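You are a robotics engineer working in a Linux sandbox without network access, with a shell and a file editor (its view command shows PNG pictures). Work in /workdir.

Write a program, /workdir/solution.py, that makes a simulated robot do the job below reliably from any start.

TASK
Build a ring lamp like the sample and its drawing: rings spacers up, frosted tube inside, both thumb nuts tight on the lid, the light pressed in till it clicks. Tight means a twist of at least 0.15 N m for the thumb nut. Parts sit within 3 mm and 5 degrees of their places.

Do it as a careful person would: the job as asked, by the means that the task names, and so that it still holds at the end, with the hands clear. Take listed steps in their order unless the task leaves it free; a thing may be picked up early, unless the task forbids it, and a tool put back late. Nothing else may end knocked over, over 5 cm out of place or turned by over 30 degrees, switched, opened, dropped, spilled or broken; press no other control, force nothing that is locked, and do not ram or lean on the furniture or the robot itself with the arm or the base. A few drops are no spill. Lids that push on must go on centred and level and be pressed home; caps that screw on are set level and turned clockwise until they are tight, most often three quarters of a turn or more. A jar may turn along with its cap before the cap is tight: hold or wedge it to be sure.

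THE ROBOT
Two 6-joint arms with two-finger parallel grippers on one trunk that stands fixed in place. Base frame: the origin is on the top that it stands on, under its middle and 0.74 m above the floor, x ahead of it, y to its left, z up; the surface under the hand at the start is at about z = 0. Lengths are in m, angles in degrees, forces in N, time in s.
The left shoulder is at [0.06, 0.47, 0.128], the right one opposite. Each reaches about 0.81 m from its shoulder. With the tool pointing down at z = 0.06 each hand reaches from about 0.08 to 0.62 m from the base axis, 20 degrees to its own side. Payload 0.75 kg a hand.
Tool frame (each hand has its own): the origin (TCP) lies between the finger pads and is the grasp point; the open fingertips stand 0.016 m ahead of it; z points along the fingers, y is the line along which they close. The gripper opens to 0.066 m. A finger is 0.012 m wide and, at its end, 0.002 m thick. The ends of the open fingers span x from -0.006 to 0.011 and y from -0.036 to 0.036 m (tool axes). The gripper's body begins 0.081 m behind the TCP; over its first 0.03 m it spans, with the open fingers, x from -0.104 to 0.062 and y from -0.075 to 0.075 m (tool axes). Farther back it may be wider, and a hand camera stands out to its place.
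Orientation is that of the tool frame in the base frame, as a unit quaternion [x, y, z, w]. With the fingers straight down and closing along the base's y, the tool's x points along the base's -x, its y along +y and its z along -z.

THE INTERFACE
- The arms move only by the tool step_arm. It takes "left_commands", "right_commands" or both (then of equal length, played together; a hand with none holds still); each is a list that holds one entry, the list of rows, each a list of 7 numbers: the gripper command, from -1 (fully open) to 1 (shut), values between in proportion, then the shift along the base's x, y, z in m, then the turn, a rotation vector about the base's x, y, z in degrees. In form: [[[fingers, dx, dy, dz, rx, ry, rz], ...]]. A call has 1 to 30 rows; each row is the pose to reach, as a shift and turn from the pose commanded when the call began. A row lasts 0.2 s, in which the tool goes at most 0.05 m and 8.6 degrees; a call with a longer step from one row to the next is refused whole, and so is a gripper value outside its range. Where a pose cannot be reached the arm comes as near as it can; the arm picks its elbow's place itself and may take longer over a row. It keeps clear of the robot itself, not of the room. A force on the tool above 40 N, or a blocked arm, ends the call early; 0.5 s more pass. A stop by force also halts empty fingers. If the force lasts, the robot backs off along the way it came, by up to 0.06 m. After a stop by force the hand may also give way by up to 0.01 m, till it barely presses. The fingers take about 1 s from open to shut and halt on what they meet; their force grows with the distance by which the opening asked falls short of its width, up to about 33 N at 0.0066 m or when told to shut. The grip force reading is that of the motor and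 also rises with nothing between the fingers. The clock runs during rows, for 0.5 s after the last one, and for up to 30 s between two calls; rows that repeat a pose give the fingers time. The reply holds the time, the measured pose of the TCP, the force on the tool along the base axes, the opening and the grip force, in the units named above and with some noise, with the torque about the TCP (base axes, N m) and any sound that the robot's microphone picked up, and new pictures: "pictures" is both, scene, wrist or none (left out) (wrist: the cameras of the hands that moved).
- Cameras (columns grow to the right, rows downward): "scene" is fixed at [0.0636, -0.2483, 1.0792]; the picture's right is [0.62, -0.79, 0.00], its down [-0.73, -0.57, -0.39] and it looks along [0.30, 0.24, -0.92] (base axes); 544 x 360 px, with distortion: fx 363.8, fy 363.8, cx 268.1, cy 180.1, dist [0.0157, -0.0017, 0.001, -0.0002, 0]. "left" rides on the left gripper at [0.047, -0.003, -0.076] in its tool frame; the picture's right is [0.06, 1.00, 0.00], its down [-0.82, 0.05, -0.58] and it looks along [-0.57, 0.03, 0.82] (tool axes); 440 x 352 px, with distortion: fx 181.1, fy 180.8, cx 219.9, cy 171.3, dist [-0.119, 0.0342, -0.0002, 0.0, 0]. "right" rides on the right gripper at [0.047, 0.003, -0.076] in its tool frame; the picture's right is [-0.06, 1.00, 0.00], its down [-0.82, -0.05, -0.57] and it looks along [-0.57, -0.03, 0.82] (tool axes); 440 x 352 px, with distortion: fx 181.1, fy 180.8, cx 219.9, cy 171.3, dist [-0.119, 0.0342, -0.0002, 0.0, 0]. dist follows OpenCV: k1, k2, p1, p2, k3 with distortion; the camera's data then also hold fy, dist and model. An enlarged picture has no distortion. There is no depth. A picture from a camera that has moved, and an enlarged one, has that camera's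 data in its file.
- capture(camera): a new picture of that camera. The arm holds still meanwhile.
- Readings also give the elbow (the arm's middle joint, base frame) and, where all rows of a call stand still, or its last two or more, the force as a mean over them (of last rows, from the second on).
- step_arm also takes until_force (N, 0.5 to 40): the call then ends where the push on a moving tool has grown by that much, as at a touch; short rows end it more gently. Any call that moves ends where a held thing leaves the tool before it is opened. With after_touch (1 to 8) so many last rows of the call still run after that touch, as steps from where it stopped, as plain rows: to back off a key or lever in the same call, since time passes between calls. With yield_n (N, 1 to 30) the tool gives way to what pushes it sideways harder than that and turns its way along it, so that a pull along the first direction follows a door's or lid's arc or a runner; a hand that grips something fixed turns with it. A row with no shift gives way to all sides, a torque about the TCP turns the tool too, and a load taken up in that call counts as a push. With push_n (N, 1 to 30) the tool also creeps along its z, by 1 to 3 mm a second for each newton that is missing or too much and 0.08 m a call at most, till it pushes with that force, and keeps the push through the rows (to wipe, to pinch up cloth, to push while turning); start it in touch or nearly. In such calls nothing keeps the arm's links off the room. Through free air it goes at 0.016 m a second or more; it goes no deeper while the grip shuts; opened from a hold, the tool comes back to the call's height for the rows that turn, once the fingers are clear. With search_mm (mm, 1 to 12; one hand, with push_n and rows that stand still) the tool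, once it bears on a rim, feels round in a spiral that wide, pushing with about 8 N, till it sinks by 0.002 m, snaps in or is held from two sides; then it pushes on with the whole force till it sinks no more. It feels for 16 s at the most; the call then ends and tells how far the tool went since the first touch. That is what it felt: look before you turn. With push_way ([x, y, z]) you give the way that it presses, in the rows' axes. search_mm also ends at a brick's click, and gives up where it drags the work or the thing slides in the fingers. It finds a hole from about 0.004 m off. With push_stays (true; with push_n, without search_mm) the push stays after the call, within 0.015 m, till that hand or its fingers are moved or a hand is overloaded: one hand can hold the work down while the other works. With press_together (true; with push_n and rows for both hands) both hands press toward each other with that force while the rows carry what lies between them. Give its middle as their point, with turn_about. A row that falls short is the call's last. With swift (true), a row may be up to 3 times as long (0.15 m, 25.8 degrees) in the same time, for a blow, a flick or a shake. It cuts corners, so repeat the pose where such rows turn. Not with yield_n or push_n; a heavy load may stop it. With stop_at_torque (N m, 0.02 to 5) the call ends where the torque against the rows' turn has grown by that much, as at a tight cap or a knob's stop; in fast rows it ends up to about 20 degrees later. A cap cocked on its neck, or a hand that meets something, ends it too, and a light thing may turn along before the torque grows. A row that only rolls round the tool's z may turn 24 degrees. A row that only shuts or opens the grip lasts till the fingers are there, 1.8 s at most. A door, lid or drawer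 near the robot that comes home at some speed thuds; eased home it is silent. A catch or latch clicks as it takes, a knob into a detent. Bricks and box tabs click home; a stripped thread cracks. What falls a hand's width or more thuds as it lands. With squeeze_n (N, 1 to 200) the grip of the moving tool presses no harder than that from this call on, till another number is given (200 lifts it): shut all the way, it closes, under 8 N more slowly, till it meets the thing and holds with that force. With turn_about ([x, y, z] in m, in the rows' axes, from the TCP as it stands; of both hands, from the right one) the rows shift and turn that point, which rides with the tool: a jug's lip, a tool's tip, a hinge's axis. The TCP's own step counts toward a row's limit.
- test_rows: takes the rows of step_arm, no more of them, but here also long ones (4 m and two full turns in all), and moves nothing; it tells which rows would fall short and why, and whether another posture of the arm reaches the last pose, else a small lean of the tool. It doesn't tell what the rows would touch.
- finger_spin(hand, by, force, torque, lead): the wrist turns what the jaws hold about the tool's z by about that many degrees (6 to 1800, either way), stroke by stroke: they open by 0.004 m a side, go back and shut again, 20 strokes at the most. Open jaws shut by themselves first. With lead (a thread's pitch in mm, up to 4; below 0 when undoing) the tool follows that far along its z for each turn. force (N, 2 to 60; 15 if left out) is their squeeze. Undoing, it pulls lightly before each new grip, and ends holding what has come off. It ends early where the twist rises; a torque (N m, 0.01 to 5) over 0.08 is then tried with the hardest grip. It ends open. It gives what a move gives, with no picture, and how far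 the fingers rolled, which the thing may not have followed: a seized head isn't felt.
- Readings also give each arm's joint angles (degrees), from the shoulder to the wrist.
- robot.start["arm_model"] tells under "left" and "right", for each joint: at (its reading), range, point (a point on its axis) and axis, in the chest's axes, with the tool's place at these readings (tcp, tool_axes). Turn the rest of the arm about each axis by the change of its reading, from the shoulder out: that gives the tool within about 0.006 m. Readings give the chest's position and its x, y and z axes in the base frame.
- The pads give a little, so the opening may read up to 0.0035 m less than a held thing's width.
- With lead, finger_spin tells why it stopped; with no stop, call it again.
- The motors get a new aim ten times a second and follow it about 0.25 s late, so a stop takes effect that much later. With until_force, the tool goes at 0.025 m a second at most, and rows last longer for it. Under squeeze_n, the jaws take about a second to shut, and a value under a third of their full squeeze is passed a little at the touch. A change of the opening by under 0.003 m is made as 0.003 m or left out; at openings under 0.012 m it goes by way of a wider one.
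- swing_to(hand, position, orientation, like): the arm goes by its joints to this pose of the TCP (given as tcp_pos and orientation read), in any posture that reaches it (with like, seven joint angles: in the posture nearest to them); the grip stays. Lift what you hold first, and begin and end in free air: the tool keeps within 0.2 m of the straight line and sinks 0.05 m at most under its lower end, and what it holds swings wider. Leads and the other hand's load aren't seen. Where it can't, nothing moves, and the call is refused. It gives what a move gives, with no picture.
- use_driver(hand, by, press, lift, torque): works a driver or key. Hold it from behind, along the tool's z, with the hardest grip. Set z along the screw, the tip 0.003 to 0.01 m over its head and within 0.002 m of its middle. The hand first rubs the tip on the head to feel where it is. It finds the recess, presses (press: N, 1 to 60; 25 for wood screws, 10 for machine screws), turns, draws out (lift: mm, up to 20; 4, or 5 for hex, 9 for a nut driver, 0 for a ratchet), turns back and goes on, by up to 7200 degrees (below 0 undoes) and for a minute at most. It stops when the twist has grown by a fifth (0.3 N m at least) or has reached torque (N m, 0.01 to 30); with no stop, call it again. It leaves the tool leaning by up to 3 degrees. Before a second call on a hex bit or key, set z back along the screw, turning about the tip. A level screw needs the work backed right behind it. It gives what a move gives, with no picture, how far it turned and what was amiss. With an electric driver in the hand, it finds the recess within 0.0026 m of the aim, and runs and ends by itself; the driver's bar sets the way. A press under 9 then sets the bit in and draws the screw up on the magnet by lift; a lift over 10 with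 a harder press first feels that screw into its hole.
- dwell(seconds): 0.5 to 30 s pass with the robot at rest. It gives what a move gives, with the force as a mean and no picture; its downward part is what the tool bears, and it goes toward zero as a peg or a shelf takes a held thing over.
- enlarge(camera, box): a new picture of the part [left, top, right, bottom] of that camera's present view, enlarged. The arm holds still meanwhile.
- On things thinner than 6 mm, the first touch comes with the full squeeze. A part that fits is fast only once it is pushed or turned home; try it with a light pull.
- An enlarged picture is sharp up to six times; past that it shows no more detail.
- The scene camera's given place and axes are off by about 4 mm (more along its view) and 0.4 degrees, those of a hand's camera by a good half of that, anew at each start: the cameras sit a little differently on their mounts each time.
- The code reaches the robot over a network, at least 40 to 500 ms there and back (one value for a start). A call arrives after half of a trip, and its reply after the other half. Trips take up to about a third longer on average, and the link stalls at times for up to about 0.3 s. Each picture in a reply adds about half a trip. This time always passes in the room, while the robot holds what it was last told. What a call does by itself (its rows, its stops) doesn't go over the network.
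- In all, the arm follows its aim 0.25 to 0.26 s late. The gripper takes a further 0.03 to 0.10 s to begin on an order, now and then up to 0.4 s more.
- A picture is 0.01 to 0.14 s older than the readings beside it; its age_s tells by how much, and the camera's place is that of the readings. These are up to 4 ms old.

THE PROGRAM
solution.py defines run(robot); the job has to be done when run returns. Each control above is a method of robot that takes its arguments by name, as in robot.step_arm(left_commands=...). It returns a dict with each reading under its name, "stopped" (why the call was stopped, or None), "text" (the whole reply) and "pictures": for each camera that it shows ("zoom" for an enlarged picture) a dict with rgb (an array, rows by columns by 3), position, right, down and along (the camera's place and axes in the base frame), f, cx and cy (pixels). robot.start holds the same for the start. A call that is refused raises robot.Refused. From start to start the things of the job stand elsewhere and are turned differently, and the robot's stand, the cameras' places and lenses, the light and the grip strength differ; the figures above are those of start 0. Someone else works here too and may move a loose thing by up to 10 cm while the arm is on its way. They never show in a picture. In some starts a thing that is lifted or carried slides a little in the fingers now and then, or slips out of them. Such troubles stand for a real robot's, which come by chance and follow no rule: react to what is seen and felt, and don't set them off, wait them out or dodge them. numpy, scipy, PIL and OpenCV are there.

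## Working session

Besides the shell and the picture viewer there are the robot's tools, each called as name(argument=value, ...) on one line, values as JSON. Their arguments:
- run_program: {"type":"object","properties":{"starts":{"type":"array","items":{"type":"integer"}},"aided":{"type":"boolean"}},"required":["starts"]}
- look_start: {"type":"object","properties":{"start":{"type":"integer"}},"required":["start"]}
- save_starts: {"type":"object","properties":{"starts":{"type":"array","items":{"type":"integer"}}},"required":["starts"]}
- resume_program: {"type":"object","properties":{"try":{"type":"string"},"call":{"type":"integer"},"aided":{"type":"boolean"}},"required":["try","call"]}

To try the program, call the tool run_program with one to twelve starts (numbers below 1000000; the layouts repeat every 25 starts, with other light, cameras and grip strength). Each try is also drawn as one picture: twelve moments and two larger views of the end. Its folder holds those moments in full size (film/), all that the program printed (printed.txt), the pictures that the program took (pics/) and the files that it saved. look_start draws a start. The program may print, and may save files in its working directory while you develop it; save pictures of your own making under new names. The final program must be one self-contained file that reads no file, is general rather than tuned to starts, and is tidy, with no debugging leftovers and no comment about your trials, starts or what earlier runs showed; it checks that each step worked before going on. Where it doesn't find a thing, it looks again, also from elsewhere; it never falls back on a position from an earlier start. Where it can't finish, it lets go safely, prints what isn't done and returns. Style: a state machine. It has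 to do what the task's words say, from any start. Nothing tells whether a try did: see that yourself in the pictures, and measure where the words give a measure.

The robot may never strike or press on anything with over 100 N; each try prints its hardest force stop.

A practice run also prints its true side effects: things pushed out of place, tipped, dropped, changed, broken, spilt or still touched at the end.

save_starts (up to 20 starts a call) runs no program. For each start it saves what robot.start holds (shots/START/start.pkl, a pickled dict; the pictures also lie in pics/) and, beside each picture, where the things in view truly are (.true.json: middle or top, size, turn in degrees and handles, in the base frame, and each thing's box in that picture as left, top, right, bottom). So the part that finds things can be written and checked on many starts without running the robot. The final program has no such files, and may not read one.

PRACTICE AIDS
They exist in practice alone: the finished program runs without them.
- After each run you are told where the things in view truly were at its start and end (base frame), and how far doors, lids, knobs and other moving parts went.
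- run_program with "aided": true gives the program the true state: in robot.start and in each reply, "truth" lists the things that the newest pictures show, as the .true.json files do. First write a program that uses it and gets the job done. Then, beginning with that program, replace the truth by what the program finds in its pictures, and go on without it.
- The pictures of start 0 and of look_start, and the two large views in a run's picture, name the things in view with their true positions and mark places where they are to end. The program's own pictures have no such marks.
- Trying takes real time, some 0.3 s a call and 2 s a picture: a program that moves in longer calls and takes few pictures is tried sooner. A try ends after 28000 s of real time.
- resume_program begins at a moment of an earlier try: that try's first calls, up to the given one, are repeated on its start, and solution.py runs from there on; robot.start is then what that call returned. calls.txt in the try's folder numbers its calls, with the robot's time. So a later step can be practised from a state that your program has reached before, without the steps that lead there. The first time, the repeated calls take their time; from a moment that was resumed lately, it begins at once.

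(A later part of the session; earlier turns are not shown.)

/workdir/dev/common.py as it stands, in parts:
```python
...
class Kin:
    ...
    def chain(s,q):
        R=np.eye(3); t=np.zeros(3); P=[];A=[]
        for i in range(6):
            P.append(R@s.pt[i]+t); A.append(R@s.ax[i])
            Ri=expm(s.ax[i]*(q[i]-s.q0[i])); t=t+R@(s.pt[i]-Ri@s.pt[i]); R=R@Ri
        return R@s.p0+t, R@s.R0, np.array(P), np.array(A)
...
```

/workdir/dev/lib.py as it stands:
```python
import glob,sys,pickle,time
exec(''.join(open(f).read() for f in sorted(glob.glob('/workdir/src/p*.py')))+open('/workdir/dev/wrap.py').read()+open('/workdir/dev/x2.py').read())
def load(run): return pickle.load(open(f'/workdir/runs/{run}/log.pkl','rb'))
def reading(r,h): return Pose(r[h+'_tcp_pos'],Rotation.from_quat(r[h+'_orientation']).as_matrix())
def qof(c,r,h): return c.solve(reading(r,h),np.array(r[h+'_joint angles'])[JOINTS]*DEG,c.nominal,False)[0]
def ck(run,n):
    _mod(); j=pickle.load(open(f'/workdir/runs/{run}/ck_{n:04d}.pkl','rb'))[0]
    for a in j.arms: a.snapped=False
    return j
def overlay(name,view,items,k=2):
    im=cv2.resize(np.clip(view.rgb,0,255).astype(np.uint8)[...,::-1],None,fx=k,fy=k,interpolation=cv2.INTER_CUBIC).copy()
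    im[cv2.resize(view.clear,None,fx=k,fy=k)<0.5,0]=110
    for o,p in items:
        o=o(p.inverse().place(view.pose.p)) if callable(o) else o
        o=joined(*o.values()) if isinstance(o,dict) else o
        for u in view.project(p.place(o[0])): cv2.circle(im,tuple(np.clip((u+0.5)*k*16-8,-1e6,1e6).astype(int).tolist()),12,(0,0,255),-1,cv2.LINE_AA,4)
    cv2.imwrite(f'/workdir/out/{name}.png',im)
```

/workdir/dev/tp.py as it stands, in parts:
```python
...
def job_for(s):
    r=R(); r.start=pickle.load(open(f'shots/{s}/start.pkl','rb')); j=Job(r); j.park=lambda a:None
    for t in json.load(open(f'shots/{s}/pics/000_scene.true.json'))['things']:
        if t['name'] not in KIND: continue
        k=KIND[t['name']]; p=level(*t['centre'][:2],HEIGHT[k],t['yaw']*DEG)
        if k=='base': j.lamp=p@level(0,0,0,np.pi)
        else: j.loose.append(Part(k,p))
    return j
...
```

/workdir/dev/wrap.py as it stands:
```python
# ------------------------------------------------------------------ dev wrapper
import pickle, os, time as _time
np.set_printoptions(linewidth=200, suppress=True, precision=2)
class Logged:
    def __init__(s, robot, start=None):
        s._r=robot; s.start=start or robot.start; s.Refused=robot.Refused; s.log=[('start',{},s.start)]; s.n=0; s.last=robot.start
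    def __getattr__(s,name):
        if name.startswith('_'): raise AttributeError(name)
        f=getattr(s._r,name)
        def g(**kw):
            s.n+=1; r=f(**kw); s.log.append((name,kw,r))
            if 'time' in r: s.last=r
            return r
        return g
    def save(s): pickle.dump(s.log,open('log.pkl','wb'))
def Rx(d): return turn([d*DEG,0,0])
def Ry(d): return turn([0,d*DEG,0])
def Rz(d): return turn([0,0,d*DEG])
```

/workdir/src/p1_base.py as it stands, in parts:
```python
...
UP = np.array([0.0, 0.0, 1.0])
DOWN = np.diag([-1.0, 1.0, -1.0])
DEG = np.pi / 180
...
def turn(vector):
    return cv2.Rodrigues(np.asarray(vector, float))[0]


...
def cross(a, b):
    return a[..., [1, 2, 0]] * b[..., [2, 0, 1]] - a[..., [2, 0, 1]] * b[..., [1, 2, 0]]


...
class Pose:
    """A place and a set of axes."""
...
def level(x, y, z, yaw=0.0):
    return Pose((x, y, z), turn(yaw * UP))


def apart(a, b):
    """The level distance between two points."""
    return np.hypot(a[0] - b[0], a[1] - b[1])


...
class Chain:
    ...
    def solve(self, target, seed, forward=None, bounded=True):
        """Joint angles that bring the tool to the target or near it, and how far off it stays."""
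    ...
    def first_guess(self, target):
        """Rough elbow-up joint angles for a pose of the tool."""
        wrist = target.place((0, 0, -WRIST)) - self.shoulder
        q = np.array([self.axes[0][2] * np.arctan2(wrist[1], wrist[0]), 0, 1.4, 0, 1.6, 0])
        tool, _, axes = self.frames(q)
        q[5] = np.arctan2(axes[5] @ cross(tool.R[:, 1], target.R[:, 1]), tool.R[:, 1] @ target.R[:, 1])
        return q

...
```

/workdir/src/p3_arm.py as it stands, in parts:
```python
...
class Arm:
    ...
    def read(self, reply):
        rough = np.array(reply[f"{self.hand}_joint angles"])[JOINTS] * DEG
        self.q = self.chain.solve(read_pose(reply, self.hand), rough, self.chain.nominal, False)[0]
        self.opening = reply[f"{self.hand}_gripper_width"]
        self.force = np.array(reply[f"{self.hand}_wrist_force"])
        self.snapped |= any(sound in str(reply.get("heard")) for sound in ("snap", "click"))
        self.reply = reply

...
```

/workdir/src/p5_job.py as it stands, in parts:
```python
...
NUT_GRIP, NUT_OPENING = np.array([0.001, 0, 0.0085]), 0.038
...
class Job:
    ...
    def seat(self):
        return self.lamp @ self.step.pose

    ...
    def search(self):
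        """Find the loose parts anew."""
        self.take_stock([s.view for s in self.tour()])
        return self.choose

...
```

```bash
cd /workdir; cat > dev/w1.py <<'E'
import sys; A=sys.argv[1:]; sys.argv=['x']; __name__='x'; exec(open('/workdir/dev/lib.py').read())
L=load(A[0])
for n in range(int(A[1]),int(A[2])):
    r=L[n][2]; T=r.get('truth',[])
    print(n,L[n][0],list(r.get('pictures',{})),[(t['name'][:6],t['centre'],t['tilt']) for t in T if t['name'] in('frosted tube','lamp base')])
print([t for t in L[int(A[1])][2]['truth'] if 'tube' in t['name']])
E
python dev/w1.py 037_start8 291 312
```

```text
291 step_arm [] [('lamp b', [0.368, 0.035, 0.078], 0), ('froste', [0.404, -0.47, 0.064], 2)]
292 step_arm [] [('lamp b', [0.368, 0.035, 0.078], 0), ('froste', [0.41, -0.468, 0.234], 0)]
293 step_arm [] [('lamp b', [0.368, 0.035, 0.078], 0), ('froste', [0.37, -0.201, 0.242], 39)]
294 step_arm ['right'] [('lamp b', [0.368, 0.035, 0.078], 0), ('froste', [0.313, -0.061, 0.241], 1)]
295 step_arm [] [('lamp b', [0.368, 0.035, 0.078], 0), ('froste', [0.37, 0.032, 0.239], 0)]
296 step_arm [] [('lamp b', [0.368, 0.035, 0.078], 0), ('froste', [0.371, 0.034, 0.192], 0)]
297 step_arm [] [('lamp b', [0.368, 0.035, 0.078], 0), ('froste', [0.368, 0.036, 0.195], 0)]
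298 step_arm [] [('lamp b', [0.368, 0.035, 0.078], 0), ('froste', [0.368, 0.035, 0.18], 0)]
299 step_arm [] [('lamp b', [0.368, 0.035, 0.078], 0), ('froste', [0.366, 0.036, 0.174], 0)]
300 step_arm [] [('lamp b', [0.368, 0.035, 0.078], 0), ('froste', [0.367, 0.037, 0.174], 0)]
301 step_arm [] [('lamp b', [0.368, 0.035, 0.078], 0), ('froste', [0.366, 0.036, 0.174], 1)]
302 step_arm [] [('lamp b', [0.368, 0.035, 0.078], 0), ('froste', [0.366, 0.036, 0.174], 0)]
303 swing_to [] [('lamp b', [0.368, 0.035, 0.078], 0), ('froste', [0.366, 0.036, 0.174], 0)]
304 step_arm [] [('lamp b', [0.368, 0.035, 0.078], 0), ('froste', [0.365, 0.033, 0.222], 2)]
305 swing_to [] [('lamp b', [0.368, 0.035, 0.078], 0), ('froste', [0.369, 0.038, 0.218], 3)]
306 step_arm [] [('lamp b', [0.368, 0.035, 0.078], 0), ('froste', [0.406, -0.354, 0.229], 19)]
307 step_arm [] [('lamp b', [0.368, 0.035, 0.078], 0), ('froste', [0.403, -0.483, 0.079], 22)]
308 step_arm [] [('lamp b', [0.368, 0.035, 0.078], 0), ('froste', [0.401, -0.484, 0.072], 22)]
309 step_arm [] [('lamp b', [0.368, 0.035, 0.078], 0), ('froste', [0.403, -0.484, 0.06], 22)]
310 step_arm [] [('lamp b', [0.368, 0.035, 0.078], 0), ('froste', [0.419, -0.441, 0.024], 90)]
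311 step_arm [] [('lamp b', [0.368, 0.035, 0.078], 0), ('froste', [0.419, -0.441, 0.024], 90)]
[{'name': 'frosted tube', 'centre': [0.404, -0.47, 0.064], 'size': [0.048, 0.048, 0.11], 'yaw': -97.0, 'tilt': 2, 'foot_top_z': [0.008, 0.12]}]
```

```bash
cd /workdir; cat > dev/w2.py <<'E'
import sys; A=sys.argv[1:]; sys.argv=['x']; __name__='x'; exec(open('/workdir/dev/lib.py').read())
import re,os
for run in A:
    L=load(run); txt=open(f'runs/{run}/notes.txt').read()
    for m in re.finditer(r'\[(\d+)\] t=\d+ step 8 sink\n((?:    .*\n)+)',txt):
        n0=int(m.group(1)); lines=[l for l in m.group(2).split('\n') if 'stroke' in l]
        if 'in hand' in m.group(2): print(run,'skip'); continue
        D=[]; rows=[]
        for k,l in enumerate(lines):
            miss=np.array(re.search(r'\[([^\]]*)\]',l).group(1).split(),float); r=L[n0+1+k][2]; T=r['truth']
            tube=[t for t in T if 'tube' in t['name']]; rings=sorted([t['centre'] for t in T if 'ring' in t['name'] and t['centre'][2]>0.02],key=lambda c:-c[2])
            if not tube: continue
            c=np.mean(rings+[t['centre'] for t in T if 'base' in t['name']],0)[:2]*1e3
            bel=miss[:2]+np.cross(miss[3:]*DEG,(0,0,-55))[:2]; foot=miss[:2]+np.cross(miss[3:]*DEG,(0,0,-110))[:2]
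            D.append(np.array(tube[0]['centre'][:2])*1e3-c-bel); rows.append((miss[2],foot))
        D=np.array(D); print(run,len(rings),'true-believed',D.mean(0),'sd',D.std(0),'| foot',' '.join(f'{z:.0f}:({f[0]:.1f},{f[1]:.1f})' for z,f in rows[2:]))
E
python dev/w2.py 037_start{3,4,6,7,8,10,12,13,15,17,23} 036_start{0,4}
```

```text
037_start3 8 true-believed [-0.23 -0.15] sd [0.25 0.34] | foot -7:(0.3,-0.5) -20:(-0.1,-0.5) -31:(-0.4,-0.5) -42:(-0.4,1.2) -53:(-0.5,-0.5) -59:(0.6,-0.2) -66:(0.6,-0.5) -70:(0.9,1.4) -79:(0.4,0.3)
037_start4 8 true-believed [-0.2   0.32] sd [0.37 0.39] | foot -9:(-0.2,-1.1) -19:(0.7,0.1) -31:(0.8,0.0) -43:(-1.3,-0.6) -51:(-0.7,1.1) -55:(-0.7,3.4) -55:(-0.6,3.9)
037_start4 8 true-believed [-0.73 -0.57] sd [0.27 0.24] | foot -8:(-0.3,-0.4) -18:(-1.2,0.1) -25:(-0.7,0.5) -33:(-0.5,1.2) -39:(-0.3,0.7) -46:(0.9,-0.6) -56:(0.3,-0.4) -67:(0.4,0.4) -77:(-1.2,1.1) -78:(0.6,1.8)
037_start6 8 true-believed [-0.27 -0.18] sd [0.33 0.35] | foot -8:(0.9,-0.1) -19:(0.4,0.2) -30:(-0.1,0.9) -42:(-1.3,0.3) -48:(-0.3,-0.2) -55:(-0.9,0.3) -60:(-0.3,1.0) -69:(-0.7,1.0) -77:(-1.1,0.5)
037_start7 8 true-believed [-0.51  0.22] sd [0.31 0.81] | foot -7:(-0.1,0.8) -18:(-0.3,-0.4) -30:(-0.4,0.1) -35:(-1.1,0.7) -41:(-0.7,3.1) -41:(0.1,5.1)
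037_start7 8 true-believed [-0.41  0.43] sd [0.28 0.29] | foot -8:(-1.0,0.4) -19:(-0.9,0.1) -30:(-0.4,0.6) -39:(1.7,0.1) -48:(-0.5,0.2) -57:(-0.5,0.1) -63:(-0.1,0.4) -67:(0.3,0.3) -77:(-0.0,1.4)
037_start8 8 true-believed [-0.99 -0.47] sd [0.39 0.42] | foot -6:(-0.1,-0.4) -13:(-1.0,2.2) -13:(-0.1,4.2) -13:(-0.4,3.1)
037_start10 8 true-believed [-0.03  0.46] sd [0.2  0.52] | foot -8:(-1.1,-0.2) -19:(-0.4,0.7) -33:(-1.2,-0.2) -42:(-0.1,0.6) -48:(-1.2,1.7) -53:(-1.5,1.3) -55:(-0.0,4.9)
037_start10 8 true-believed [-0.87  0.32] sd [0.23 0.31] | foot -8:(1.4,0.4) -19:(-1.4,0.0) -31:(-0.2,1.1) -43:(-0.7,0.1) -53:(-0.2,-0.7) -60:(0.6,0.2) -69:(-0.1,0.8) -76:(0.0,0.3) -78:(-0.1,0.4)
037_start12 8 true-believed [-0.44  0.71] sd [0.33 0.59] | foot -7:(0.3,0.0) -15:(0.9,-0.5) -22:(-1.3,0.5) -27:(-0.5,2.5) -27:(0.1,4.3)
037_start12 8 true-believed [-0.99 -0.58] sd [0.33 0.65] | foot -9:(-0.5,0.4) -23:(0.3,-1.0) -34:(0.6,-0.1) -45:(0.3,0.4) -52:(1.1,0.2) -55:(3.7,1.2) -55:(4.8,3.5)
037_start12 8 true-believed [-0.65 -0.1 ] sd [0.36 0.97] | foot -9:(0.4,-0.6) -21:(0.3,0.3) -27:(-0.1,2.0) -32:(0.1,-0.5) -39:(0.6,0.8) -50:(-0.9,0.8) -55:(-0.7,3.7) -55:(-0.0,6.1)
037_start12 8 true-believed [ 0.01 -0.11] sd [0.31 0.33] | foot -6:(0.5,0.1) -14:(1.1,-0.3) -23:(1.2,0.0) -33:(0.8,0.1) -42:(0.5,0.0) -53:(0.3,-0.1) -63:(-0.5,-0.6) -73:(0.1,0.5) -83:(1.7,-0.5)
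037_start13 8 true-believed [-0.36  0.72] sd [0.32 0.32] | foot -9:(0.8,-0.6) -19:(0.4,-1.0) -31:(0.1,-0.6) -41:(-0.7,1.0) -52:(-1.4,0.1) -61:(0.6,1.1) -66:(1.5,-1.0) -71:(0.3,1.0) -79:(0.1,-0.2)
037_start15 8 true-believed [-0.54 -1.18] sd [0.4 0.9] | foot -8:(0.4,-0.2) -13:(-1.4,2.2) -13:(-1.2,5.5) -14:(0.1,4.8)
037_start15 8 true-believed [-0.89 -0.7 ] sd [0.4  0.69] | foot -6:(0.1,-0.4) -15:(0.2,0.9) -21:(-0.3,-0.8) -27:(0.5,1.2) -35:(-2.1,1.2) -41:(-1.9,2.6) -41:(0.3,6.0)
037_start17 8 true-believed [0.28 0.92] sd [0.5  0.51] | foot -7:(-0.1,1.2) -13:(-0.0,1.3) -13:(0.1,2.1) -13:(0.7,3.3)
037_start23 8 true-believed [ 0.65 -0.12] sd [0.26 0.39] | foot -10:(0.2,-0.9) -22:(-1.3,1.3) -23:(-1.4,2.0) -23:(-1.1,4.1)
036_start0 8 true-believed [0.05 0.45] sd [0.22 0.43] | foot -8:(-1.3,0.3) -20:(0.5,-0.4) -28:(-0.8,0.8) -38:(-0.8,0.5) -41:(-0.3,1.3) -41:(0.8,4.3)
036_start0 skip
036_start0 8 true-believed [-0.07  0.15] sd [0.22 0.33] | foot -8:(-0.4,-0.1) -20:(-0.9,-0.1) -30:(-0.3,-0.4) -37:(0.4,-0.3) -44:(0.6,1.0) -51:(-0.1,0.4) -59:(-0.8,1.7) -68:(-1.4,1.6) -77:(-1.0,2.0)
036_start4 8 true-believed [-0.03  0.2 ] sd [0.3  0.35] | foot -7:(-1.0,-0.6) -17:(-0.2,0.3) -29:(-0.2,-0.6) -40:(0.9,-0.4) -49:(0.9,0.3) -57:(-0.7,-0.5) -61:(-0.9,1.5) -67:(-1.5,1.4) -77:(-1.2,1.9)
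```

```bash
cd /workdir; awk '/step 10 set_on/{f=1} /step 12 choose/{if(f) exit} f' runs/037_start10/notes.txt | cut -c1-210 | sed 's/(\[0.3[0-9]*, 0.03[0-9]*, 0.078\]/(B/'
```

```text
[357] t=1317 step 10 set_on
    stroke 9.0 0 [ 3.05 -0.35  4.52  0.23  0.38  0.32] [0. 0. 0. 0. 0. 0.] [  8.  -10.8   1.7]
    stroke 9.0 14 [ 0.67 -0.02  8.86  0.05  0.01  0.08] [-2.74  0.31  4.03 -0.21 -0.34 -0.28] [  7.4 -10.1   2.5]
    stroke -5.0 0 [-0.48  0.56 -3.53 -0.06  0.    0.1 ] [-3.14  0.32  4.12 -0.24 -0.35 -0.33] [ 7.  -9.8  2.8]
[362] t=1329 step 10 screw
    lean 0.0
    nut [-0.41  0.76  4.78] 0.87 [(B, -89.0, 0), ([0.362, 0.071, 0.16], 18.0, 0)]
       twist 0.06 False -140 0.0213 [-0.67  0.05 -0.69]
    nut [-0.33  1.05  5.02] 0.87 [(B, -89.0, 0), ([0.362, 0.072, 0.16], 102.0, 0)]
       twist 0.06 False -140 0.0213 [ 0.25 -0.3  -1.41]
    nut [-0.64  1.24  4.43] 0.83 [(B, -88.0, 0), ([0.361, 0.072, 0.16], -169.0, 0)]
       twist 0.06 False -139 0.0215 [ 0.89 -0.29 -0.04]
    nut [-0.52  1.4   3.36] 0.86 [(B, -88.0, 0), ([0.361, 0.072, 0.159], -81.0, 0)]
       twist 0.06 False -140 0.0213 [-0.26  0.23 -0.12]
    nut [-1.33  2.25  3.13] 0.9 [(B, -88.0, 0), ([0.361, 0.073, 0.158], 11.0, 0)]
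       twist 0.06 False -139 0.0213 [-0.97  0.34  1.38]
    nut [-1.    2.65  2.14] 0.89 [(B, -87.0, 0), ([0.361, 0.074, 0.157], 102.0, 0)]
       twist 0.06 False -139 0.0213 [-0.59  0.54 -1.33]
    nut [-1.68  3.37  1.48] 0.9 [(B, -86.0, 0), ([0.36, 0.074, 0.157], -168.0, 0)]
       twist 0.06 False -140 0.0213 [-0.67  0.54  0.  ]
    nut [-1.69  3.99  0.71] 0.87 [(B, -85.0, 0), ([0.36, 0.075, 0.156], -77.0, 0)]
       twist 0.06 False -140 0.0213 [-0.79  1.17  1.03]
    nut [-1.71  5.14 -0.22] 0.85 [([0.364, 0.04, 0.078], -84.0, 0), ([0.36, 0.076, 0.155], 11.0, 0)]
    stop stopped in row 7 (left hand): the torque grew by the amount asked; the commanded pose is now the measured one
       twist 0.06 True -57 0.0213 [0.22 1.99 2.39]
    nut [-1.93  4.93 -0.76] 0.78 [([0.364, 0.04, 0.078], -84.0, 0), ([0.36, 0.076, 0.155], -173.0, 0)]
    stop stopped in row 4 (left hand): the torque grew by the amount asked; the commanded pose is now the measured one
       twist 0.24 True 12 0.0225 [-0.31  0.48  0.33]
[459] t=1605 step 10 check
    lamp [ 0.83  5.47 -0.   -0.   -0.    4.83] 0.74 321 [([0.364, 0.04, 0.078], -84.0, 0)] -83.7
    placed [ 0.46  0.04 -1.95 -0.    0.   -0.  ] 0.74 106
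[461] t=1614 step 11 choose
    plan left nut [0.   5.09 3.59] [ 116.4  -116.4    20.53] [0.36 0.01 0.17] [1.78 0.25 0.61]
[461] t=1614 step 11 pick
    before [ 0.09 -0.2  -0.07 -0.02 -0.01 -0.  ] 0.9 65
    opening 0.0227 0.0236 [0.25 1.11 0.06 0.4  0.08 0.01]
[471] t=1642 step 11 bring
    in hand [ 0.11  0.18  0.47  0.    0.   -0.  ] 0.83 40
    lamp [ 0.09 -0.3   0.   -0.    0.   -0.  ] 0.4 47
[474] t=1657 step 11 set_on
    stroke 9.0 0 [ 3.2   2.14 15.07 -0.25 -0.42  0.59] [0. 0. 0. 0. 0. 0.] [ 3.3 -3.1  2.8]
    stroke 9.0 14 [ 0.48  0.37  8.81 -0.3   0.08  0.12] [-2.88 -1.93 -5.47  0.23  0.38 -0.53] [ 3.6 -4.3  3.7]
    stroke -5.0 0 [ 0.23 -0.4  -1.34 -0.1  -0.26 -0.22] [-3.17 -2.15 -5.35  0.41  0.33 -0.61] [ 0.8 -1.2  2.8]
    stroke -5.0 0 [ 0.35 -0.13 -3.34 -0.11 -0.24 -0.13] [-3.17 -2.15 -8.35  0.41  0.33 -0.61] [ 3.  -0.3  7.7]
[480] t=1669 step 11 screw
    lean 7.999999999999981
    nut [ 0.39 -0.06  4.99] 0.83 [([0.364, 0.04, 0.078], -84.0, 0), ([0.36, 0.076, 0.155], 178.0, 0), ([0.368, 0.005, 0.16], 172.0, 0)]
    stop stopped in row 10 (left hand): the torque grew by the amount asked; the commanded pose is now the measured one
       twist 0.06 True 66 0.022 [-0.6  -1.04 -2.24]
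    nut [-1.2  -0.79  4.61] 0.72 [([0.363, 0.04, 0.078], -86.0, 0), ([0.361, 0.076, 0.155], 177.0, 0), ([0.366, 0.004, 0.16], 97.0, 0)]
       twist 0.24 False -19 0.0225 [-0.62  0.71 -1.38]
    nut [-1.32 -1.18  4.62] 0.83 [([0.363, 0.04, 0.078], -86.0, 0), ([0.361, 0.076, 0.155], 178.0, 0), ([0.366, 0.004, 0.16], 56.0, 0)]
       twist 0.22 False -19 0.022 [ 0.91 -1.64 -2.61]
    nut [-0.69 -3.02  4.42] 0.9 [(B, -83.0, 0), ([0.358, 0.074, 0.155], -178.0, 0), ([0.366, 0.002, 0.16], 30.0, 0)]
       twist 0.2 False -18 0.021 [ 0.36 -1.73 -1.8 ]
    nut [-0.77 -2.76  4.22] 0.9 [(B, -83.0, 0), ([0.358, 0.074, 0.155], -177.0, 0), ([0.366, 0.002, 0.16], -3.0, 0)]
    stop stopped in row 12 (left hand): the torque grew by the amount asked; the commanded pose is now the measured one
       twist 0.18 True -5 0.021 [-0.92  1.11 -1.56]
[527] t=1771 step 11 check
    lamp [-1.75 -2.75 -0.   -0.   -0.    0.63] 0.59 306 [(B, -83.0, 0)] -83.1
    placed [ 0.56 -1.42  2.81  0.   -0.   -0.  ] 0.85 112
[529] t=1779 step 11 screw
    lean 10.00000000000005
    nut [ 0.07 -0.26  5.32] 0.92 [(B, -83.0, 0), ([0.358, 0.073, 0.155], -176.0, 0), ([0.366, 0.002, 0.16], -36.0, 0)]
    stop stopped in row 9 (left hand): the torque grew by the amount asked; the commanded pose is now the measured one
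       twist 0.06 True 85 0.021 [ 0.32  0.15 -1.87]
    nut [-3.26 -1.18  4.19] 0.88 [(B, -86.0, 0), ([0.357, 0.073, 0.155], -178.0, 0), ([0.362, 0.001, 0.16], -83.0, 0)]
       twist 0.24 False -19 0.0225 [-0.26  0.24 -1.91]
    nut [-3.41 -1.12  4.01] 0.93 [(B, -86.0, 0), ([0.357, 0.073, 0.155], -177.0, 0), ([0.362, 0.001, 0.16], -124.0, 0)]
       twist 0.22 False -19 0.023 [ 0.19 -0.29  0.6 ]
    nut [-3.29 -1.28  3.86] 0.83 [(B, -86.0, 0), ([0.357, 0.073, 0.155], -177.0, 0), ([0.363, 0.001, 0.159], -164.0, 0)]
       twist 0.2 False -19 0.0225 [ 0.14 -0.45 -1.4 ]
    nut [-3.05 -1.33  3.63] 0.9 [(B, -86.0, 0), ([0.357, 0.073, 0.155], -176.0, 0), ([0.363, 0.001, 0.159], 162.0, 0)]
       twist 0.18 False -18 0.0213 [-0.16  0.2  -1.34]
    nut [-3.3  -1.02  4.21] 0.85 [(B, -86.0, 0), ([0.357, 0.073, 0.155], -175.0, 0), ([0.363, 0.001, 0.159], 153.0, 0)]
    stop stopped in row 19 (left hand): the torque grew by the amount asked; the commanded pose is now the measured one
       twist 0.06 True 5 0.0213 [-1.65  0.07  0.84]
    nut [-4.27 -1.74  3.62] 0.89 [(B, -86.0, 0), ([0.357, 0.072, 0.155], -175.0, 0), ([0.361, 0.0, 0.159], 17.0, 0)]
       twist 0.24 False -19 0.0215 [-0.32  0.55  0.46]
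    nut [-4.34 -1.77  3.36] 0.88 [(B, -86.0, 0), ([0.357, 0.072, 0.155], -175.0, 0), ([0.361, 0.0, 0.159], -9.0, 0)]
       twist 0.22 False -19 0.0215 [ 0.32 -1.05 -0.75]
    nut [-4.01 -1.88  3.26] 0.92 [(B, -86.0, 0), ([0.357, 0.072, 0.155], -175.0, 0), ([0.361, 0.0, 0.159], -52.0, 0)]
       twist 0.2 False -19 0.0213 [-0.2  -0.33 -1.22]
    nut [-4.23 -2.    3.39] 0.97 [(B, -87.0, 0), ([0.357, 0.072, 0.155], -174.0, 0), ([0.361, 0.0, 0.159], -96.0, 0)]
    stop stopped in row 13 (left hand): the torque grew by the amount asked; the commanded pose is now the measured one
       twist 0.18 True -12 0.0213 [-0.72  1.57 -1.04]
[611] t=1964 step 11 check
    lamp [-2.82 -1.32 -0.   -0.    0.   -3.51] 0.58 303 [(B, -87.0, 0)] -86.6
    placed [ 1.05 -2.03  0.46  0.    0.    0.  ] 0.88 117
```

```bash
cd /workdir; cat > dev/w3.py <<'E'
import sys,re
for run in sys.argv[1:]:
    txt=open(f'runs/{run}/notes.txt').read()
    for m in re.finditer(r'step (\d+) screw\n((?:    .*\n)+)(.*\n(?:    .*\n)*)',txt):
        out=[]; k=int(m.group(1))-10
        for l in m.group(2).split('\n'):
            if 'lean' in l: lean=float(l.split()[1])
            elif l.startswith('    nut'):
                z=float(re.search(r'\[([^\]]*)\]',l).group(1).split()[2]); T=eval(l[l.index('[('):]) if '[(' in l else []
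                b=[t for t in T if t[0][2]<0.1]; n=sorted([t for t in T if t[0][2]>0.1],key=lambda t:-t[0][1])
                out.append(f"z{z:.1f}"+(f"@{(n[min(k,len(n)-1)][1]-b[0][1])%360:.0f}/{b[0][1]:.0f}" if b and n else ''))
            elif 'twist' in l: w=l.split(); out.append(f"[{w[1][1:]}{'!'+w[3] if w[2]=='True' else ''}]"); hand=''
            elif 'SETB' in l: out.append('SETBACK')
        pl=re.search(r'placed \[([^\]]*)\]',m.group(3)); hand=re.findall(r'plan (\w+) nut',txt[:m.start()])[-1]
        print(run[4:],k,hand[0],f'{lean:.0f}',' '.join(out),'| placed',pl.group(1).split()[:3] if pl else '')
E
python dev/w3.py 037_start{3,4,6,7,13} 036_start{0,4}
```

```text
start3 0 l 0 z5.0@278/-96 [.06] z5.2@1/-96 [.06] z4.2@81/-96 [.06] z3.5@161/-96 [.06] z2.6@240/-96 [.06] z1.8@328/-95 [.06] z0.8@58/-95 [.06] z0.3@146/-93 [.06!-103] z-0.2@272/-91 [.24] z-0.1@263/-91 [.22!17] | placed ['0.31', '0.4', '-0.74']
start3 1 r 6 z5.8@95/-91 [.06!-130] z7.1@62/-88 SETBACK | placed 
start3 1 r 6 z5.5@62/-87 [.06] z4.9@162/-88 [.06] z4.1@253/-89 [.06] z3.4@343/-89 [.06] z2.7@75/-91 [.06!-118] z1.4@65/-101 SETBACK | placed 
start3 1 r 4 z2.5@64/-101 [.06] z2.0@132/-101 [.06] z0.8@223/-104 [.06!-101] z1.0@195/-104 [.24] z1.1@164/-104 [.22] z1.0@119/-104 [.2] z1.0@74/-104 [.18] z0.2@29/-104 [.06!-28] z0.5@275/-104 [.24] z0.2@237/-104 [.22] z0.5@209/-104 [.2!14] | placed ['0.21', '0.12', '-0.72']
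start4 0 l 0 z4.9@114/-99 [.06] z4.3@194/-97 [.06] z3.5@282/-97 [.06] z2.9@11/-97 [.06] z2.0@101/-95 [.06] z1.4@193/-97 [.06] z0.7@284/-97 [.06] z0.0@14/-97 [.06!-59] z-0.4@184/-96 [.24!14] | placed ['0.16', '-0.45', '-0.75']
start4 1 r 4 z4.4@73/-96 [.06] z4.3@170/-97 [.06] z3.4@260/-97 [.06] z2.8@354/-101 [.06] z1.6@83/-101 [.06] z1.2@173/-101 [.06] z0.7@269/-107 [.06] z-0.5@0/-108 [.06!88] z-0.8@146/-111 [.24!1] | placed ['0.84', '-0.03', '-2.23']
start6 0 l 0 z4.7@62/-86 [.06] z4.2@136/-84 [.06] z3.6@224/-84 [.06] z2.9@315/-82 [.06] z2.1@45/-82 [.06] z1.4@134/-81 [.06] z0.6@223/-81 [.06] z-0.4@313/-81 [.06!-42] z-0.7@138/-78 [.24!-1] | placed ['0.29', '-0.01', '-1.73']
start6 1 r 8 z4.7@173/-78 [.06] z4.4@243/-78 [.06] z3.9@334/-79 [.06] z3.1@65/-80 [.06] z2.1@155/-80 [.06] z1.1@245/-80 [.06] z0.1@335/-80 [.06] z-0.1@64/-80 [.06!-11] z-0.7@307/-81 [.24] z-0.7@277/-81 [.22!-4] | placed ['0.65', '0.96', '-2.']
start7 0 l 0 z5.0@216/-97 [.06] z4.6@295/-97 [.06] z3.9@16/-97 [.06] z3.1@105/-97 [.06] z1.9@195/-97 [.06] z1.6@284/-95 [.06] z0.7@12/-93 [.06] z-0.1@102/-93 [.06!-46] z-0.4@287/-93 [.24!-6] | placed ['0.58', '0.32', '-1.08']
start7 1 r 2 z4.6@68/-93 [.06] z4.5@153/-95 [.06] z3.8@232/-96 [.06] z3.1@306/-96 [.06] z1.8@38/-98 [.06] z1.4@128/-98 [.06] z0.8@217/-98 [.06] z-0.1@316/-106 [.06!11] z0.1@175/-106 [.24!18] | placed ['0.63', '0.68', '-1.22']
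start13 0 l 0 z4.5@60/-100 [.06] z3.9@141/-99 [.06] z2.8@221/-99 [.06] z2.5@296/-99 [.06] z1.4@20/-97 [.06] z0.5@109/-97 [.06] z-0.2@199/-96 [.06] z-0.5@288/-95 [.06!1] z-1.1@159/-96 [.24] z-1.3@140/-96 [.22!7] | placed ['0.28', '-0.25', '-1.67']
start13 1 r 6 z5.2@75/-96 [.06] z4.5@176/-99 [.06] z4.0@269/-101 [.06] z3.0@0/-102 [.06] z2.5@90/-102 [.06] z1.9@181/-104 [.06] z1.0@271/-104 [.06] z0.2@3/-106 [.06!86] z0.0@150/-108 [.24!7] | placed ['0.3', '0.07', '-0.95']
start0 0 l 0 z5.2@308/-94 [.06] z4.9@26/-93 [.06] z3.9@104/-93 [.06] z3.2@193/-93 [.06] z2.7@282/-91 [.06] z1.9@11/-91 [.06] z1.0@101/-91 [.06] z0.2@191/-91 [.06!-50] z0.1@10/-90 [.24!-9] | placed ['0.35', '0.3', '-0.56']
start0 1 r 4 z4.7@50/-90 [.06] z4.0@121/-93 [.06] z3.3@212/-93 [.06] z2.6@301/-93 [.06] z1.8@34/-96 [.06] z1.2@126/-98 [.06] z0.4@216/-98 [.06] z-0.4@307/-99 [.06!59] z-0.6@122/-102 [.24!-17] | placed ['0.97', '0.65', '-1.93']
start0 1 r 0 z-0.4@118/-102 [.06!-137] z-0.4@122/-102 [.24!-18] | placed ['1.03', '0.81', '-1.85']
start0 1 r 0 z-0.4@118/-102 [.06!-137] z-0.2@123/-102 [.24!-20] | placed ['0.92', '0.94', '-2.2']
start0 1 r 0 z-0.4@119/-102 [.06!-137] z-0.6@125/-102 [.24!17] | placed ['1.09', '0.68', '-2.44']
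start0 1 r 0 z-0.3@118/-102 [.06!-135] z-0.4@127/-102 [.24!17] | placed ['1.1', '1.02', '-2.49']
start0 1 r 0 z-0.4@118/-102 [.06!-137] z-0.4@123/-102 [.24!-17] | placed ['1.07', '0.99', '-2.51']
start0 1 r 0 z-0.7@117/-102 [.06!-137] z-0.1@121/-102 [.24!-18] | placed ['0.87', '0.96', '-2.08']
start0 1 r 0 z-0.5@116/-102 [.06!-137] z-0.1@122/-102 [.24!-18] | placed ['1.1', '0.84', '-2.18']
start0 1 r 0 z-0.6@117/-102 [.06!-138] z-0.6@125/-102 [.24!-16] | placed ['0.8', '0.9', '-1.88']
start0 1 r 0 z-0.6@119/-102 [.06!-137] z-0.4@126/-102 [.24!-16] | placed ['0.97', '1.03', '-2.27']
start0 1 r 0 z-0.6@120/-102 [.06!-120] z-0.6@120/-102 [.24!-19] | placed ['0.79', '0.79', '-1.74']
start4 0 l 0 z5.1@9/-99 [.06] z4.6@106/-99 [.06] z3.9@195/-99 [.06] z2.7@285/-99 [.06] z2.4@15/-98 [.06] z1.6@105/-98 [.06] z0.6@194/-97 [.06] z0.1@281/-96 [.06!-72] z-0.6@80/-95 [.24!12] | placed ['0.1', '-0.34', '-0.9']
start4 1 r 4 z4.6@19/-95 [.06] z4.1@99/-95 [.06] z3.6@169/-96 [.06] z2.7@259/-96 [.06] z1.9@348/-96 [.06] z1.1@79/-97 [.06] z0.8@169/-97 [.06] z-0.1@260/-98 [.06!9] z-0.1@127/-103 [.24] z-0.4@90/-103 [.22!4] | placed ['0.43', '-0.02', '-1.67']
```

```bash
cd /workdir; cat > dev/w4.py <<'E'
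import sys; A=sys.argv[1:]; sys.argv=['x']; __name__='x'; exec(open('/workdir/dev/lib.py').read())
L=load(A[0]); h=A[3]
for n in range(int(A[1]),int(A[2])):
    name,kw,r=L[n]; T=r.get('truth',[]); b=[t for t in T if 'base' in t['name']]; N=[t for t in T if 'nut' in t['name'] and t['centre'][2]>0.1]
    rows=kw.get(h+'_commands',[[[0]*7]])[0]
    print(n,name[:5],len(rows),'g%.1f'%rows[-1][0],'rz%.0f'%rows[-1][6],kw.get('stop_at_torque',''),'STOP' if r.get('stopped') else '','q6',r[h+'_joint angles'][6],'w',r[h+'_gripper_width'],'M',r[h+'_moment'],'base',[t['yaw'] for t in b],'nuts',[(t['yaw']-b[0]['yaw'])%360 if b else t['yaw'] for t in N],r.get('heard',''))
E
grep -n "screw" runs/036_start0/notes.txt | head -5; python dev/w4.py 036_start0 556 612 right
```

```text
292:[413] t=1363 step 10 screw
357:[626] t=2007 step 11 screw
382:[720] t=2251 step 11 screw
393:[744] t=2299 step 11 screw
404:[767] t=2344 step 11 screw
556 step_ 23 g-1.0 rz97   q6 -46.4 w 0.066 M [-0.03, 0.07, -0.06] base [-90.0] nuts [8.0] 
557 step_ 23 g-1.0 rz-81   q6 45.4 w 0.066 M [0.03, 0.06, 0.13] base [-90.0] nuts [8.0] 
558 step_ 30 g-0.3 rz117   q6 -65.2 w 0.042 M [-0.12, -0.01, -0.03] base [-90.0] nuts [8.0] 
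559 step_ 6 g-0.3 rz0   q6 -65.3 w 0.042 M [0.07, -0.06, -0.04] base [-90.0] nuts [8.0] 
560 step_ 3 g-0.3 rz-0   q6 -65.7 w 0.042 M [-0.08, 0.09, -0.05] base [-90.0] nuts [8.0] 
561 step_ 2 g-0.3 rz-0   q6 -65.7 w 0.042 M [0.01, 0.03, 0.0] base [-90.0] nuts [8.0] 
562 step_ 2 g-0.3 rz-0   q6 -65.7 w 0.042 M [-0.08, -0.03, 0.09] base [-90.0] nuts [8.0] 
563 step_ 6 g-0.3 rz-0   q6 -65.7 w 0.042 M [-0.08, -0.03, -0.02] base [-90.0] nuts [8.0] 
564 step_ 2 g-0.3 rz0   q6 -66.0 w 0.0416 M [-0.14, -0.11, -0.09] base [-90.0] nuts [8.0] 
565 step_ 2 g-0.3 rz0   q6 -66.0 w 0.042 M [-0.11, 0.03, -0.04] base [-90.0] nuts [8.0] 
566 step_ 2 g-0.3 rz0   q6 -66.2 w 0.042 M [0.13, -0.01, -0.05] base [-90.0] nuts [8.0] 
567 step_ 6 g1.0 rz0   q6 -66.2 w 0.0213 M [0.08, -0.01, 0.05] base [-90.0] nuts [8.0] 
568 step_ 7 g1.0 rz0   q6 -66.1 w 0.0213 M [0.08, 0.07, 0.05] base [-90.0] nuts [8.0] 
569 step_ 11 g1.0 rz0   q6 -63.4 w 0.0213 M [0.1, 0.01, 0.0] base [-90.0] nuts [23.0, 8.0] 
570 step_ 1 g0.0 rz0   q6 -63.4 w 0.0213 M [0.11, 0.04, -0.01] base [-90.0] nuts [23.0, 8.0] 
571 swing 1 g0.0 rz0   q6 -63.4 w 0.0213 M [0.1, 0.02, 0.0] base [-90.0] nuts [23.0, 8.0] 
572 step_ 3 g1.0 rz0   q6 -63.4 w 0.0213 M [0.12, 0.01, 0.05] base [-90.0] nuts [23.0, 8.0] 
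573 swing 1 g0.0 rz0   q6 -63.4 w 0.0213 M [0.06, 0.01, 0.04] base [-90.0] nuts [23.0, 8.0] 
574 step_ 15 g1.0 rz-0   q6 -65.9 w 0.0213 M [-0.09, -0.02, -0.02] base [-90.0] nuts [8.0] 
575 step_ 2 g1.0 rz-0   q6 -66.0 w 0.0213 M [0.04, 0.03, -0.06] base [-90.0] nuts [8.0] 
576 step_ 6 g1.0 rz-0   q6 -66.2 w 0.0213 M [-0.25, 0.01, -0.02] base [-90.0] nuts [8.0] 
577 step_ 6 g-0.3 rz0   q6 -66.2 w 0.0411 M [0.0, -0.04, -0.01] base [-90.0] nuts [8.0] 
578 step_ 12 g-0.3 rz0   q6 -66.1 w 0.0414 M [0.11, 0.0, 0.03] base [-90.0] nuts [8.0] 
579 step_ 11 g-0.3 rz0   q6 -63.1 w 0.0414 M [0.09, 0.0, 0.06] base [-90.0] nuts [8.0] 
580 step_ 27 g-1.0 rz-135   q6 17.6 w 0.066 M [0.08, -0.08, 0.09] base [-90.0] nuts [8.0] 
581 swing 1 g0.0 rz0   q6 17.6 w 0.066 M [0.09, -0.03, 0.05] base [-90.0] nuts [8.0] 
582 step_ 1 g0.0 rz0   q6 17.6 w 0.066 M [0.05, -0.02, 0.04] base [-90.0] nuts [8.0] 
583 step_ 1 g0.0 rz0   q6 17.6 w 0.066 M [0.08, -0.03, 0.04] base [-90.0] nuts [8.0] 
584 step_ 1 g0.0 rz0   q6 17.6 w 0.066 M [0.01, -0.05, -0.03] base [-90.0] nuts [8.0] 
585 step_ 1 g0.0 rz0   q6 17.6 w 0.066 M [0.02, 0.04, 0.04] base [-90.0] nuts [8.0] 
586 step_ 1 g0.0 rz0   q6 17.6 w 0.066 M [0.02, 0.03, 0.04] base [-90.0] nuts [8.0] 
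587 step_ 1 g0.0 rz0   q6 17.6 w 0.066 M [0.02, -0.01, 0.03] base [-90.0] nuts [8.0] 
588 step_ 1 g0.0 rz0   q6 17.7 w 0.066 M [-0.01, 0.01, 0.03] base [-90.0] nuts [8.0] 
589 step_ 1 g0.0 rz0   q6 17.7 w 0.066 M [0.01, -0.02, 0.01] base [-90.0] nuts [8.0] 
590 step_ 1 g0.0 rz0   q6 17.7 w 0.066 M [0.02, 0.01, 0.01] base [-90.0] nuts [8.0] 
591 step_ 1 g0.0 rz0   q6 17.7 w 0.066 M [0.02, 0.05, 0.04] base [-90.0] nuts [8.0] 
592 step_ 1 g0.0 rz0   q6 17.7 w 0.066 M [-0.01, 0.01, 0.03] base [-90.0] nuts [8.0] 
593 step_ 1 g0.0 rz0   q6 17.7 w 0.066 M [0.03, -0.01, 0.05] base [-90.0] nuts [8.0] 
594 step_ 1 g0.0 rz0   q6 17.7 w 0.066 M [0.03, 0.0, 0.01] base [-90.0] nuts [8.0] 
595 swing 1 g0.0 rz0   q6 17.7 w 0.066 M [-0.03, 0.01, 0.0] base [-90.0] nuts [8.0] 
596 step_ 16 g-1.0 rz-53   q6 76.3 w 0.066 M [0.02, 0.1, 0.08] base [-90.0] nuts [8.0] 
597 step_ 17 g-1.0 rz-21   q6 137.7 w 0.066 M [0.07, 0.09, 0.1] base [-90.0] nuts [8.0] 
598 step_ 14 g-1.0 rz5   q6 123.7 w 0.066 M [-0.11, 0.01, -0.02] base [-90.0] nuts [8.0] 
599 step_ 17 g-1.0 rz61   q6 60.0 w 0.066 M [-0.1, 0.1, -0.04] base [-90.0] nuts [8.0] 
600 step_ 17 g-1.0 rz-20   q6 58.8 w 0.066 M [-0.05, -0.06, -0.06] base [-90.0] nuts [8.0] 
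601 step_ 24 g-1.0 rz78   q6 15.8 w 0.066 M [-0.02, 0.09, -0.12] base [-90.0] nuts [8.0] 
602 step_ 19 g-1.0 rz50   q6 -58.3 w 0.066 M [0.1, 0.01, -0.04] base [-90.0] nuts [8.0] 
603 step_ 15 g-1.0 rz48   q6 -75.7 w 0.066 M [-0.06, -0.01, -0.1] base [-90.0] nuts [8.0] 
604 step_ 15 g-1.0 rz-6   q6 -88.9 w 0.066 M [0.17, 0.02, -0.08] base [-90.0] nuts [8.0] 
605 step_ 17 g-1.0 rz-30   q6 -119.5 w 0.066 M [-0.09, 0.08, -0.02] base [-90.0] nuts [8.0] 
606 step_ 24 g-1.0 rz-90   q6 -23.4 w 0.066 M [0.06, -0.07, 0.06] base [-90.0] nuts [8.0] 
607 step_ 11 g-1.0 rz-32   q6 7.3 w 0.066 M [-0.06, 0.07, 0.08] base [-90.0] nuts [8.0] 
608 step_ 6 g-1.0 rz0   q6 17.4 w 0.066 M [0.05, -0.05, 0.06] base [-90.0] nuts [8.0] 
609 swing 1 g0.0 rz0   q6 17.4 w 0.066 M [0.06, -0.08, 0.1] base [-90.0] nuts [8.0] 
610 step_ 23 g-1.0 rz97   q6 -46.6 w 0.066 M [-0.07, 0.1, -0.05] base [-90.0] nuts [8.0] 
611 step_ 23 g-1.0 rz-81   q6 45.2 w 0.066 M [0.09, -0.02, 0.12] base [-90.0] nuts [8.0] 
```

```bash
cd /workdir; python dev/w4.py 036_start0 700 768 right | awk '{ if ($4!="g-0.2" || $5!="rz0" && $5!="rz-0") print }' | cut -c1-120; sed -n 378,402p runs/036_start0/notes.txt | cut -c1-150
```

```text
700 step_ 18 g-0.2 rz127   q6 -139.5 w 0.0376 M [0.03, -0.11, -0.09] base [-99.0] nuts [307.0, 8.0] 
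705 step_ 5 g1.0 rz-0   q6 -139.5 w 0.0216 M [-0.06, -0.12, 0.0] base [-99.0] nuts [315.0, 8.0] 
706 step_ 19 g1.0 rz-151 0.06  q6 11.5 w 0.0211 M [-0.1, -0.05, 0.15] base [-102.0] nuts [169.0, 8.0] 
707 step_ 18 g1.0 rz-127 0.06 STOP q6 58.8 w 0.0213 M [-0.27, 0.11, -0.28] base [-102.0] nuts [121.0, 8.0] 
709 step_ 12 g-0.2 rz79   q6 -20.2 w 0.0385 M [0.04, -0.07, -0.08] base [-102.0] nuts [122.0, 8.0] 
714 step_ 5 g1.0 rz0   q6 -19.9 w 0.0227 M [0.24, 0.22, -0.07] base [-102.0] nuts [122.0, 8.0] 
715 step_ 16 g1.0 rz-40 0.24 STOP q6 -17.0 w 0.0224 M [0.01, 0.12, -0.09] base [-102.0] nuts [118.0, 8.0] 
718 swing 1 g0.0 rz0   q6 -17.5 w 0.0374 M [0.05, -0.07, -0.01] base [-102.0] nuts [118.0, 8.0] 
719 step_ 10 g-1.0 rz26   q6 -46.1 w 0.0656 M [-0.04, -0.01, -0.08] base [-102.0] nuts [118.0, 8.0] 
720 step_ 23 g-1.0 rz-81   q6 45.4 w 0.0656 M [0.01, -0.1, 0.07] base [-102.0] nuts [118.0, 8.0] 
721 step_ 16 g-0.2 rz38   q6 -0.4 w 0.0374 M [-0.08, -0.04, -0.11] base [-102.0] nuts [118.0, 8.0] 
725 step_ 20 g-0.2 rz139   q6 -139.6 w 0.0374 M [0.12, -0.01, -0.08] base [-102.0] nuts [118.0, 8.0] 
730 step_ 5 g1.0 rz-0   q6 -139.6 w 0.0229 M [-0.06, 0.12, 0.04] base [-102.0] nuts [118.0, 8.0] 
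731 step_ 19 g1.0 rz-152 0.06 STOP q6 -137.4 w 0.0227 M [0.19, 0.0, -0.33] base [-102.0] nuts [122.0, 8.0] 
733 step_ 17 g-0.2 rz-117   q6 -21.2 w 0.0376 M [0.05, -0.05, 0.05] base [-102.0] nuts [122.0, 8.0] 
738 step_ 5 g1.0 rz1   q6 -21.5 w 0.0222 M [-0.03, 0.14, -0.07] base [-102.0] nuts [122.0, 8.0] 
739 step_ 16 g1.0 rz-41 0.24 STOP q6 -18.4 w 0.0222 M [0.01, -0.03, -0.11] base [-102.0] nuts [118.0, 8.0] 
742 swing 1 g0.0 rz0   q6 -18.4 w 0.0383 M [-0.06, 0.04, 0.0] base [-102.0] nuts [118.0, 8.0] 
743 step_ 10 g-1.0 rz23   q6 -46.6 w 0.066 M [-0.11, 0.05, -0.1] base [-102.0] nuts [118.0, 8.0] 
744 step_ 23 g-1.0 rz-81   q6 45.5 w 0.066 M [-0.1, 0.08, 0.04] base [-102.0] nuts [118.0, 8.0] 
745 step_ 16 g-0.2 rz39   q6 -0.1 w 0.0381 M [-0.09, 0.02, -0.08] base [-102.0] nuts [118.0, 8.0] 
749 step_ 20 g-0.2 rz139   q6 -139.7 w 0.0381 M [0.07, -0.03, -0.06] base [-102.0] nuts [118.0, 8.0] 
753 step_ 5 g1.0 rz-0   q6 -139.8 w 0.0229 M [-0.07, 0.15, 0.04] base [-102.0] nuts [118.0, 8.0] 
754 step_ 19 g1.0 rz-152 0.06 STOP q6 -136.8 w 0.0227 M [0.1, 0.05, -0.3] base [-102.0] nuts [123.0, 8.0] 
756 step_ 17 g-0.2 rz-117   q6 -21.2 w 0.0376 M [-0.06, 0.0, 0.07] base [-102.0] nuts [123.0, 8.0] 
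761 step_ 5 g1.0 rz1   q6 -22.1 w 0.0224 M [-0.25, -0.1, -0.03] base [-102.0] nuts [123.0, 8.0] 
762 step_ 17 g1.0 rz-41 0.24 STOP q6 -19.8 w 0.0222 M [-0.05, -0.05, -0.1] base [-102.0] nuts [119.0, 8.0] 
765 swing 1 g0.0 rz0   q6 -19.8 w 0.0383 M [0.04, -0.08, 0.01] base [-102.0] nuts [119.0, 8.0] 
766 step_ 10 g-1.0 rz22   q6 -46.6 w 0.066 M [-0.12, 0.04, -0.09] base [-102.0] nuts [119.0, 8.0] 
767 step_ 23 g-1.0 rz-81   q6 45.8 w 0.066 M [-0.09, 0.07, 0.03] base [-102.0] nuts [119.0, 8.0] 
       twist 0.24 True -17 0.0224 [-0.41 -0.52 -1.31]
[718] t=2243 step 11 check
    lamp [  5.66  -9.79  -0.    -0.    -0.   -11.51] 0.69 363 [([0.358, 0.003, 0.078], -102.0, 0)] -102.2
    placed [ 0.97  0.65 -1.93  0.    0.    0.  ] 0.74 107
[720] t=2251 step 11 screw
    lean 8.537736462515939e-07
    nut [ 0.03  0.43 -0.44] 0.76 [([0.358, 0.003, 0.078], -102.0, 0), ([0.35, -0.032, 0.155], 16.0, 0), ([0.365, 0.038, 0.155], -94.0, 0)]
    stop stopped in row 2 (right hand): the torque grew by the amount asked; the commanded pose is now the measured one
       twist 0.06 True -137 0.0227 [-1.38 -0.29  0.37]
    nut [ 0.3   0.77 -0.39] 0.72 [([0.358, 0.003, 0.078], -102.0, 0), ([0.35, -0.032, 0.155], 20.0, 0), ([0.365, 0.038, 0.155], -94.0, 0)]
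    stop stopped in row 3 (right hand): the torque grew by the amount asked; the commanded pose is now the measured one
       twist 0.24 True -18 0.0222 [-0.07  0.06 -1.15]
[742] t=2291 step 11 check
    lamp [-0.33 -0.01  0.   -0.    0.    0.14] 0.7 367 [([0.358, 0.003, 0.078], -102.0, 0)] -102.1
    placed [ 1.03  0.81 -1.85 -0.    0.    0.  ] 0.76 110
[744] t=2299 step 11 screw
    lean 0.0
    nut [ 0.42  0.41 -0.36] 0.78 [([0.358, 0.003, 0.078], -102.0, 0), ([0.35, -0.032, 0.155], 16.0, 0), ([0.365, 0.038, 0.155], -94.0, 0)]
    stop stopped in row 2 (right hand): the torque grew by the amount asked; the commanded pose is now the measured one
       twist 0.06 True -137 0.0227 [-0.24 -0.1  -0.03]
    nut [ 0.41  0.76 -0.22] 0.74 [([0.358, 0.003, 0.078], -102.0, 0), ([0.35, -0.032, 0.155], 21.0, 0), ([0.365, 0.038, 0.155], -94.0, 0)]
    stop stopped in row 3 (right hand): the torque grew by the amount asked; the commanded pose is now the measured one
       twist 0.24 True -20 0.0222 [0.44 0.96 1.27]
[765] t=2336 step 11 check
    lamp [ 0.26  0.11  0.   -0.    0.   -0.01] 0.7 372 [([0.358, 0.003, 0.078], -102.0, 0)] -102.1
```

```bash
cd /workdir; cat > dev/w5.py <<'E'
import sys; sys.argv=['x']; exec(open('/workdir/dev/tp.py').read())
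for s in range(25):
    j=job_for(s); j.lamp=j.lamp if j.lamp.R[1,0]>0 else j.lamp@level(0,0,0,np.pi); out=[]
    for k in (10,11):
        j.done=k; point=j.seat.p-0.005*UP
        for arm in (j.arms if k==11 else j.arms[:1]):
            bearing=np.arctan2(*(point-arm.chain.shoulder)[1::-1]); o=[]
            for lean in (0,2,4,6):
                R=turn(bearing*UP)@turn((0,-lean*DEG,0))@DOWN; P=Pose(point-R@NUT_GRIP,R)
                q,m=arm.chain.solve(P,arm.chain.first_guess(P),bounded=False); o.append('%3.0f'%(q[2]/DEG) if m<1e-4 else '  x')
            out.append(arm.hand[0]+' %.3f '%apart(point,arm.chain.shoulder)+''.join(o))
    print(s,' | '.join(out))
print(j.arms[0].chain.limits/DEG)
E
python dev/w5.py
```

```text
0 l 0.517  51 54 58 61 | l 0.575   x  x  x 22 | r 0.528  45 49 53 56Traceback (most recent call last):
  File "/workdir/dev/w5.py", line 3, in <module>
    j=job_for(s); j.lamp=j.lamp if j.lamp.R[1,0]>0 else j.lamp@level(0,0,0,np.pi); out=[]
  File "<string>", line 6, in job_for
TypeError: 'numpy.ndarray' object is not callable
```

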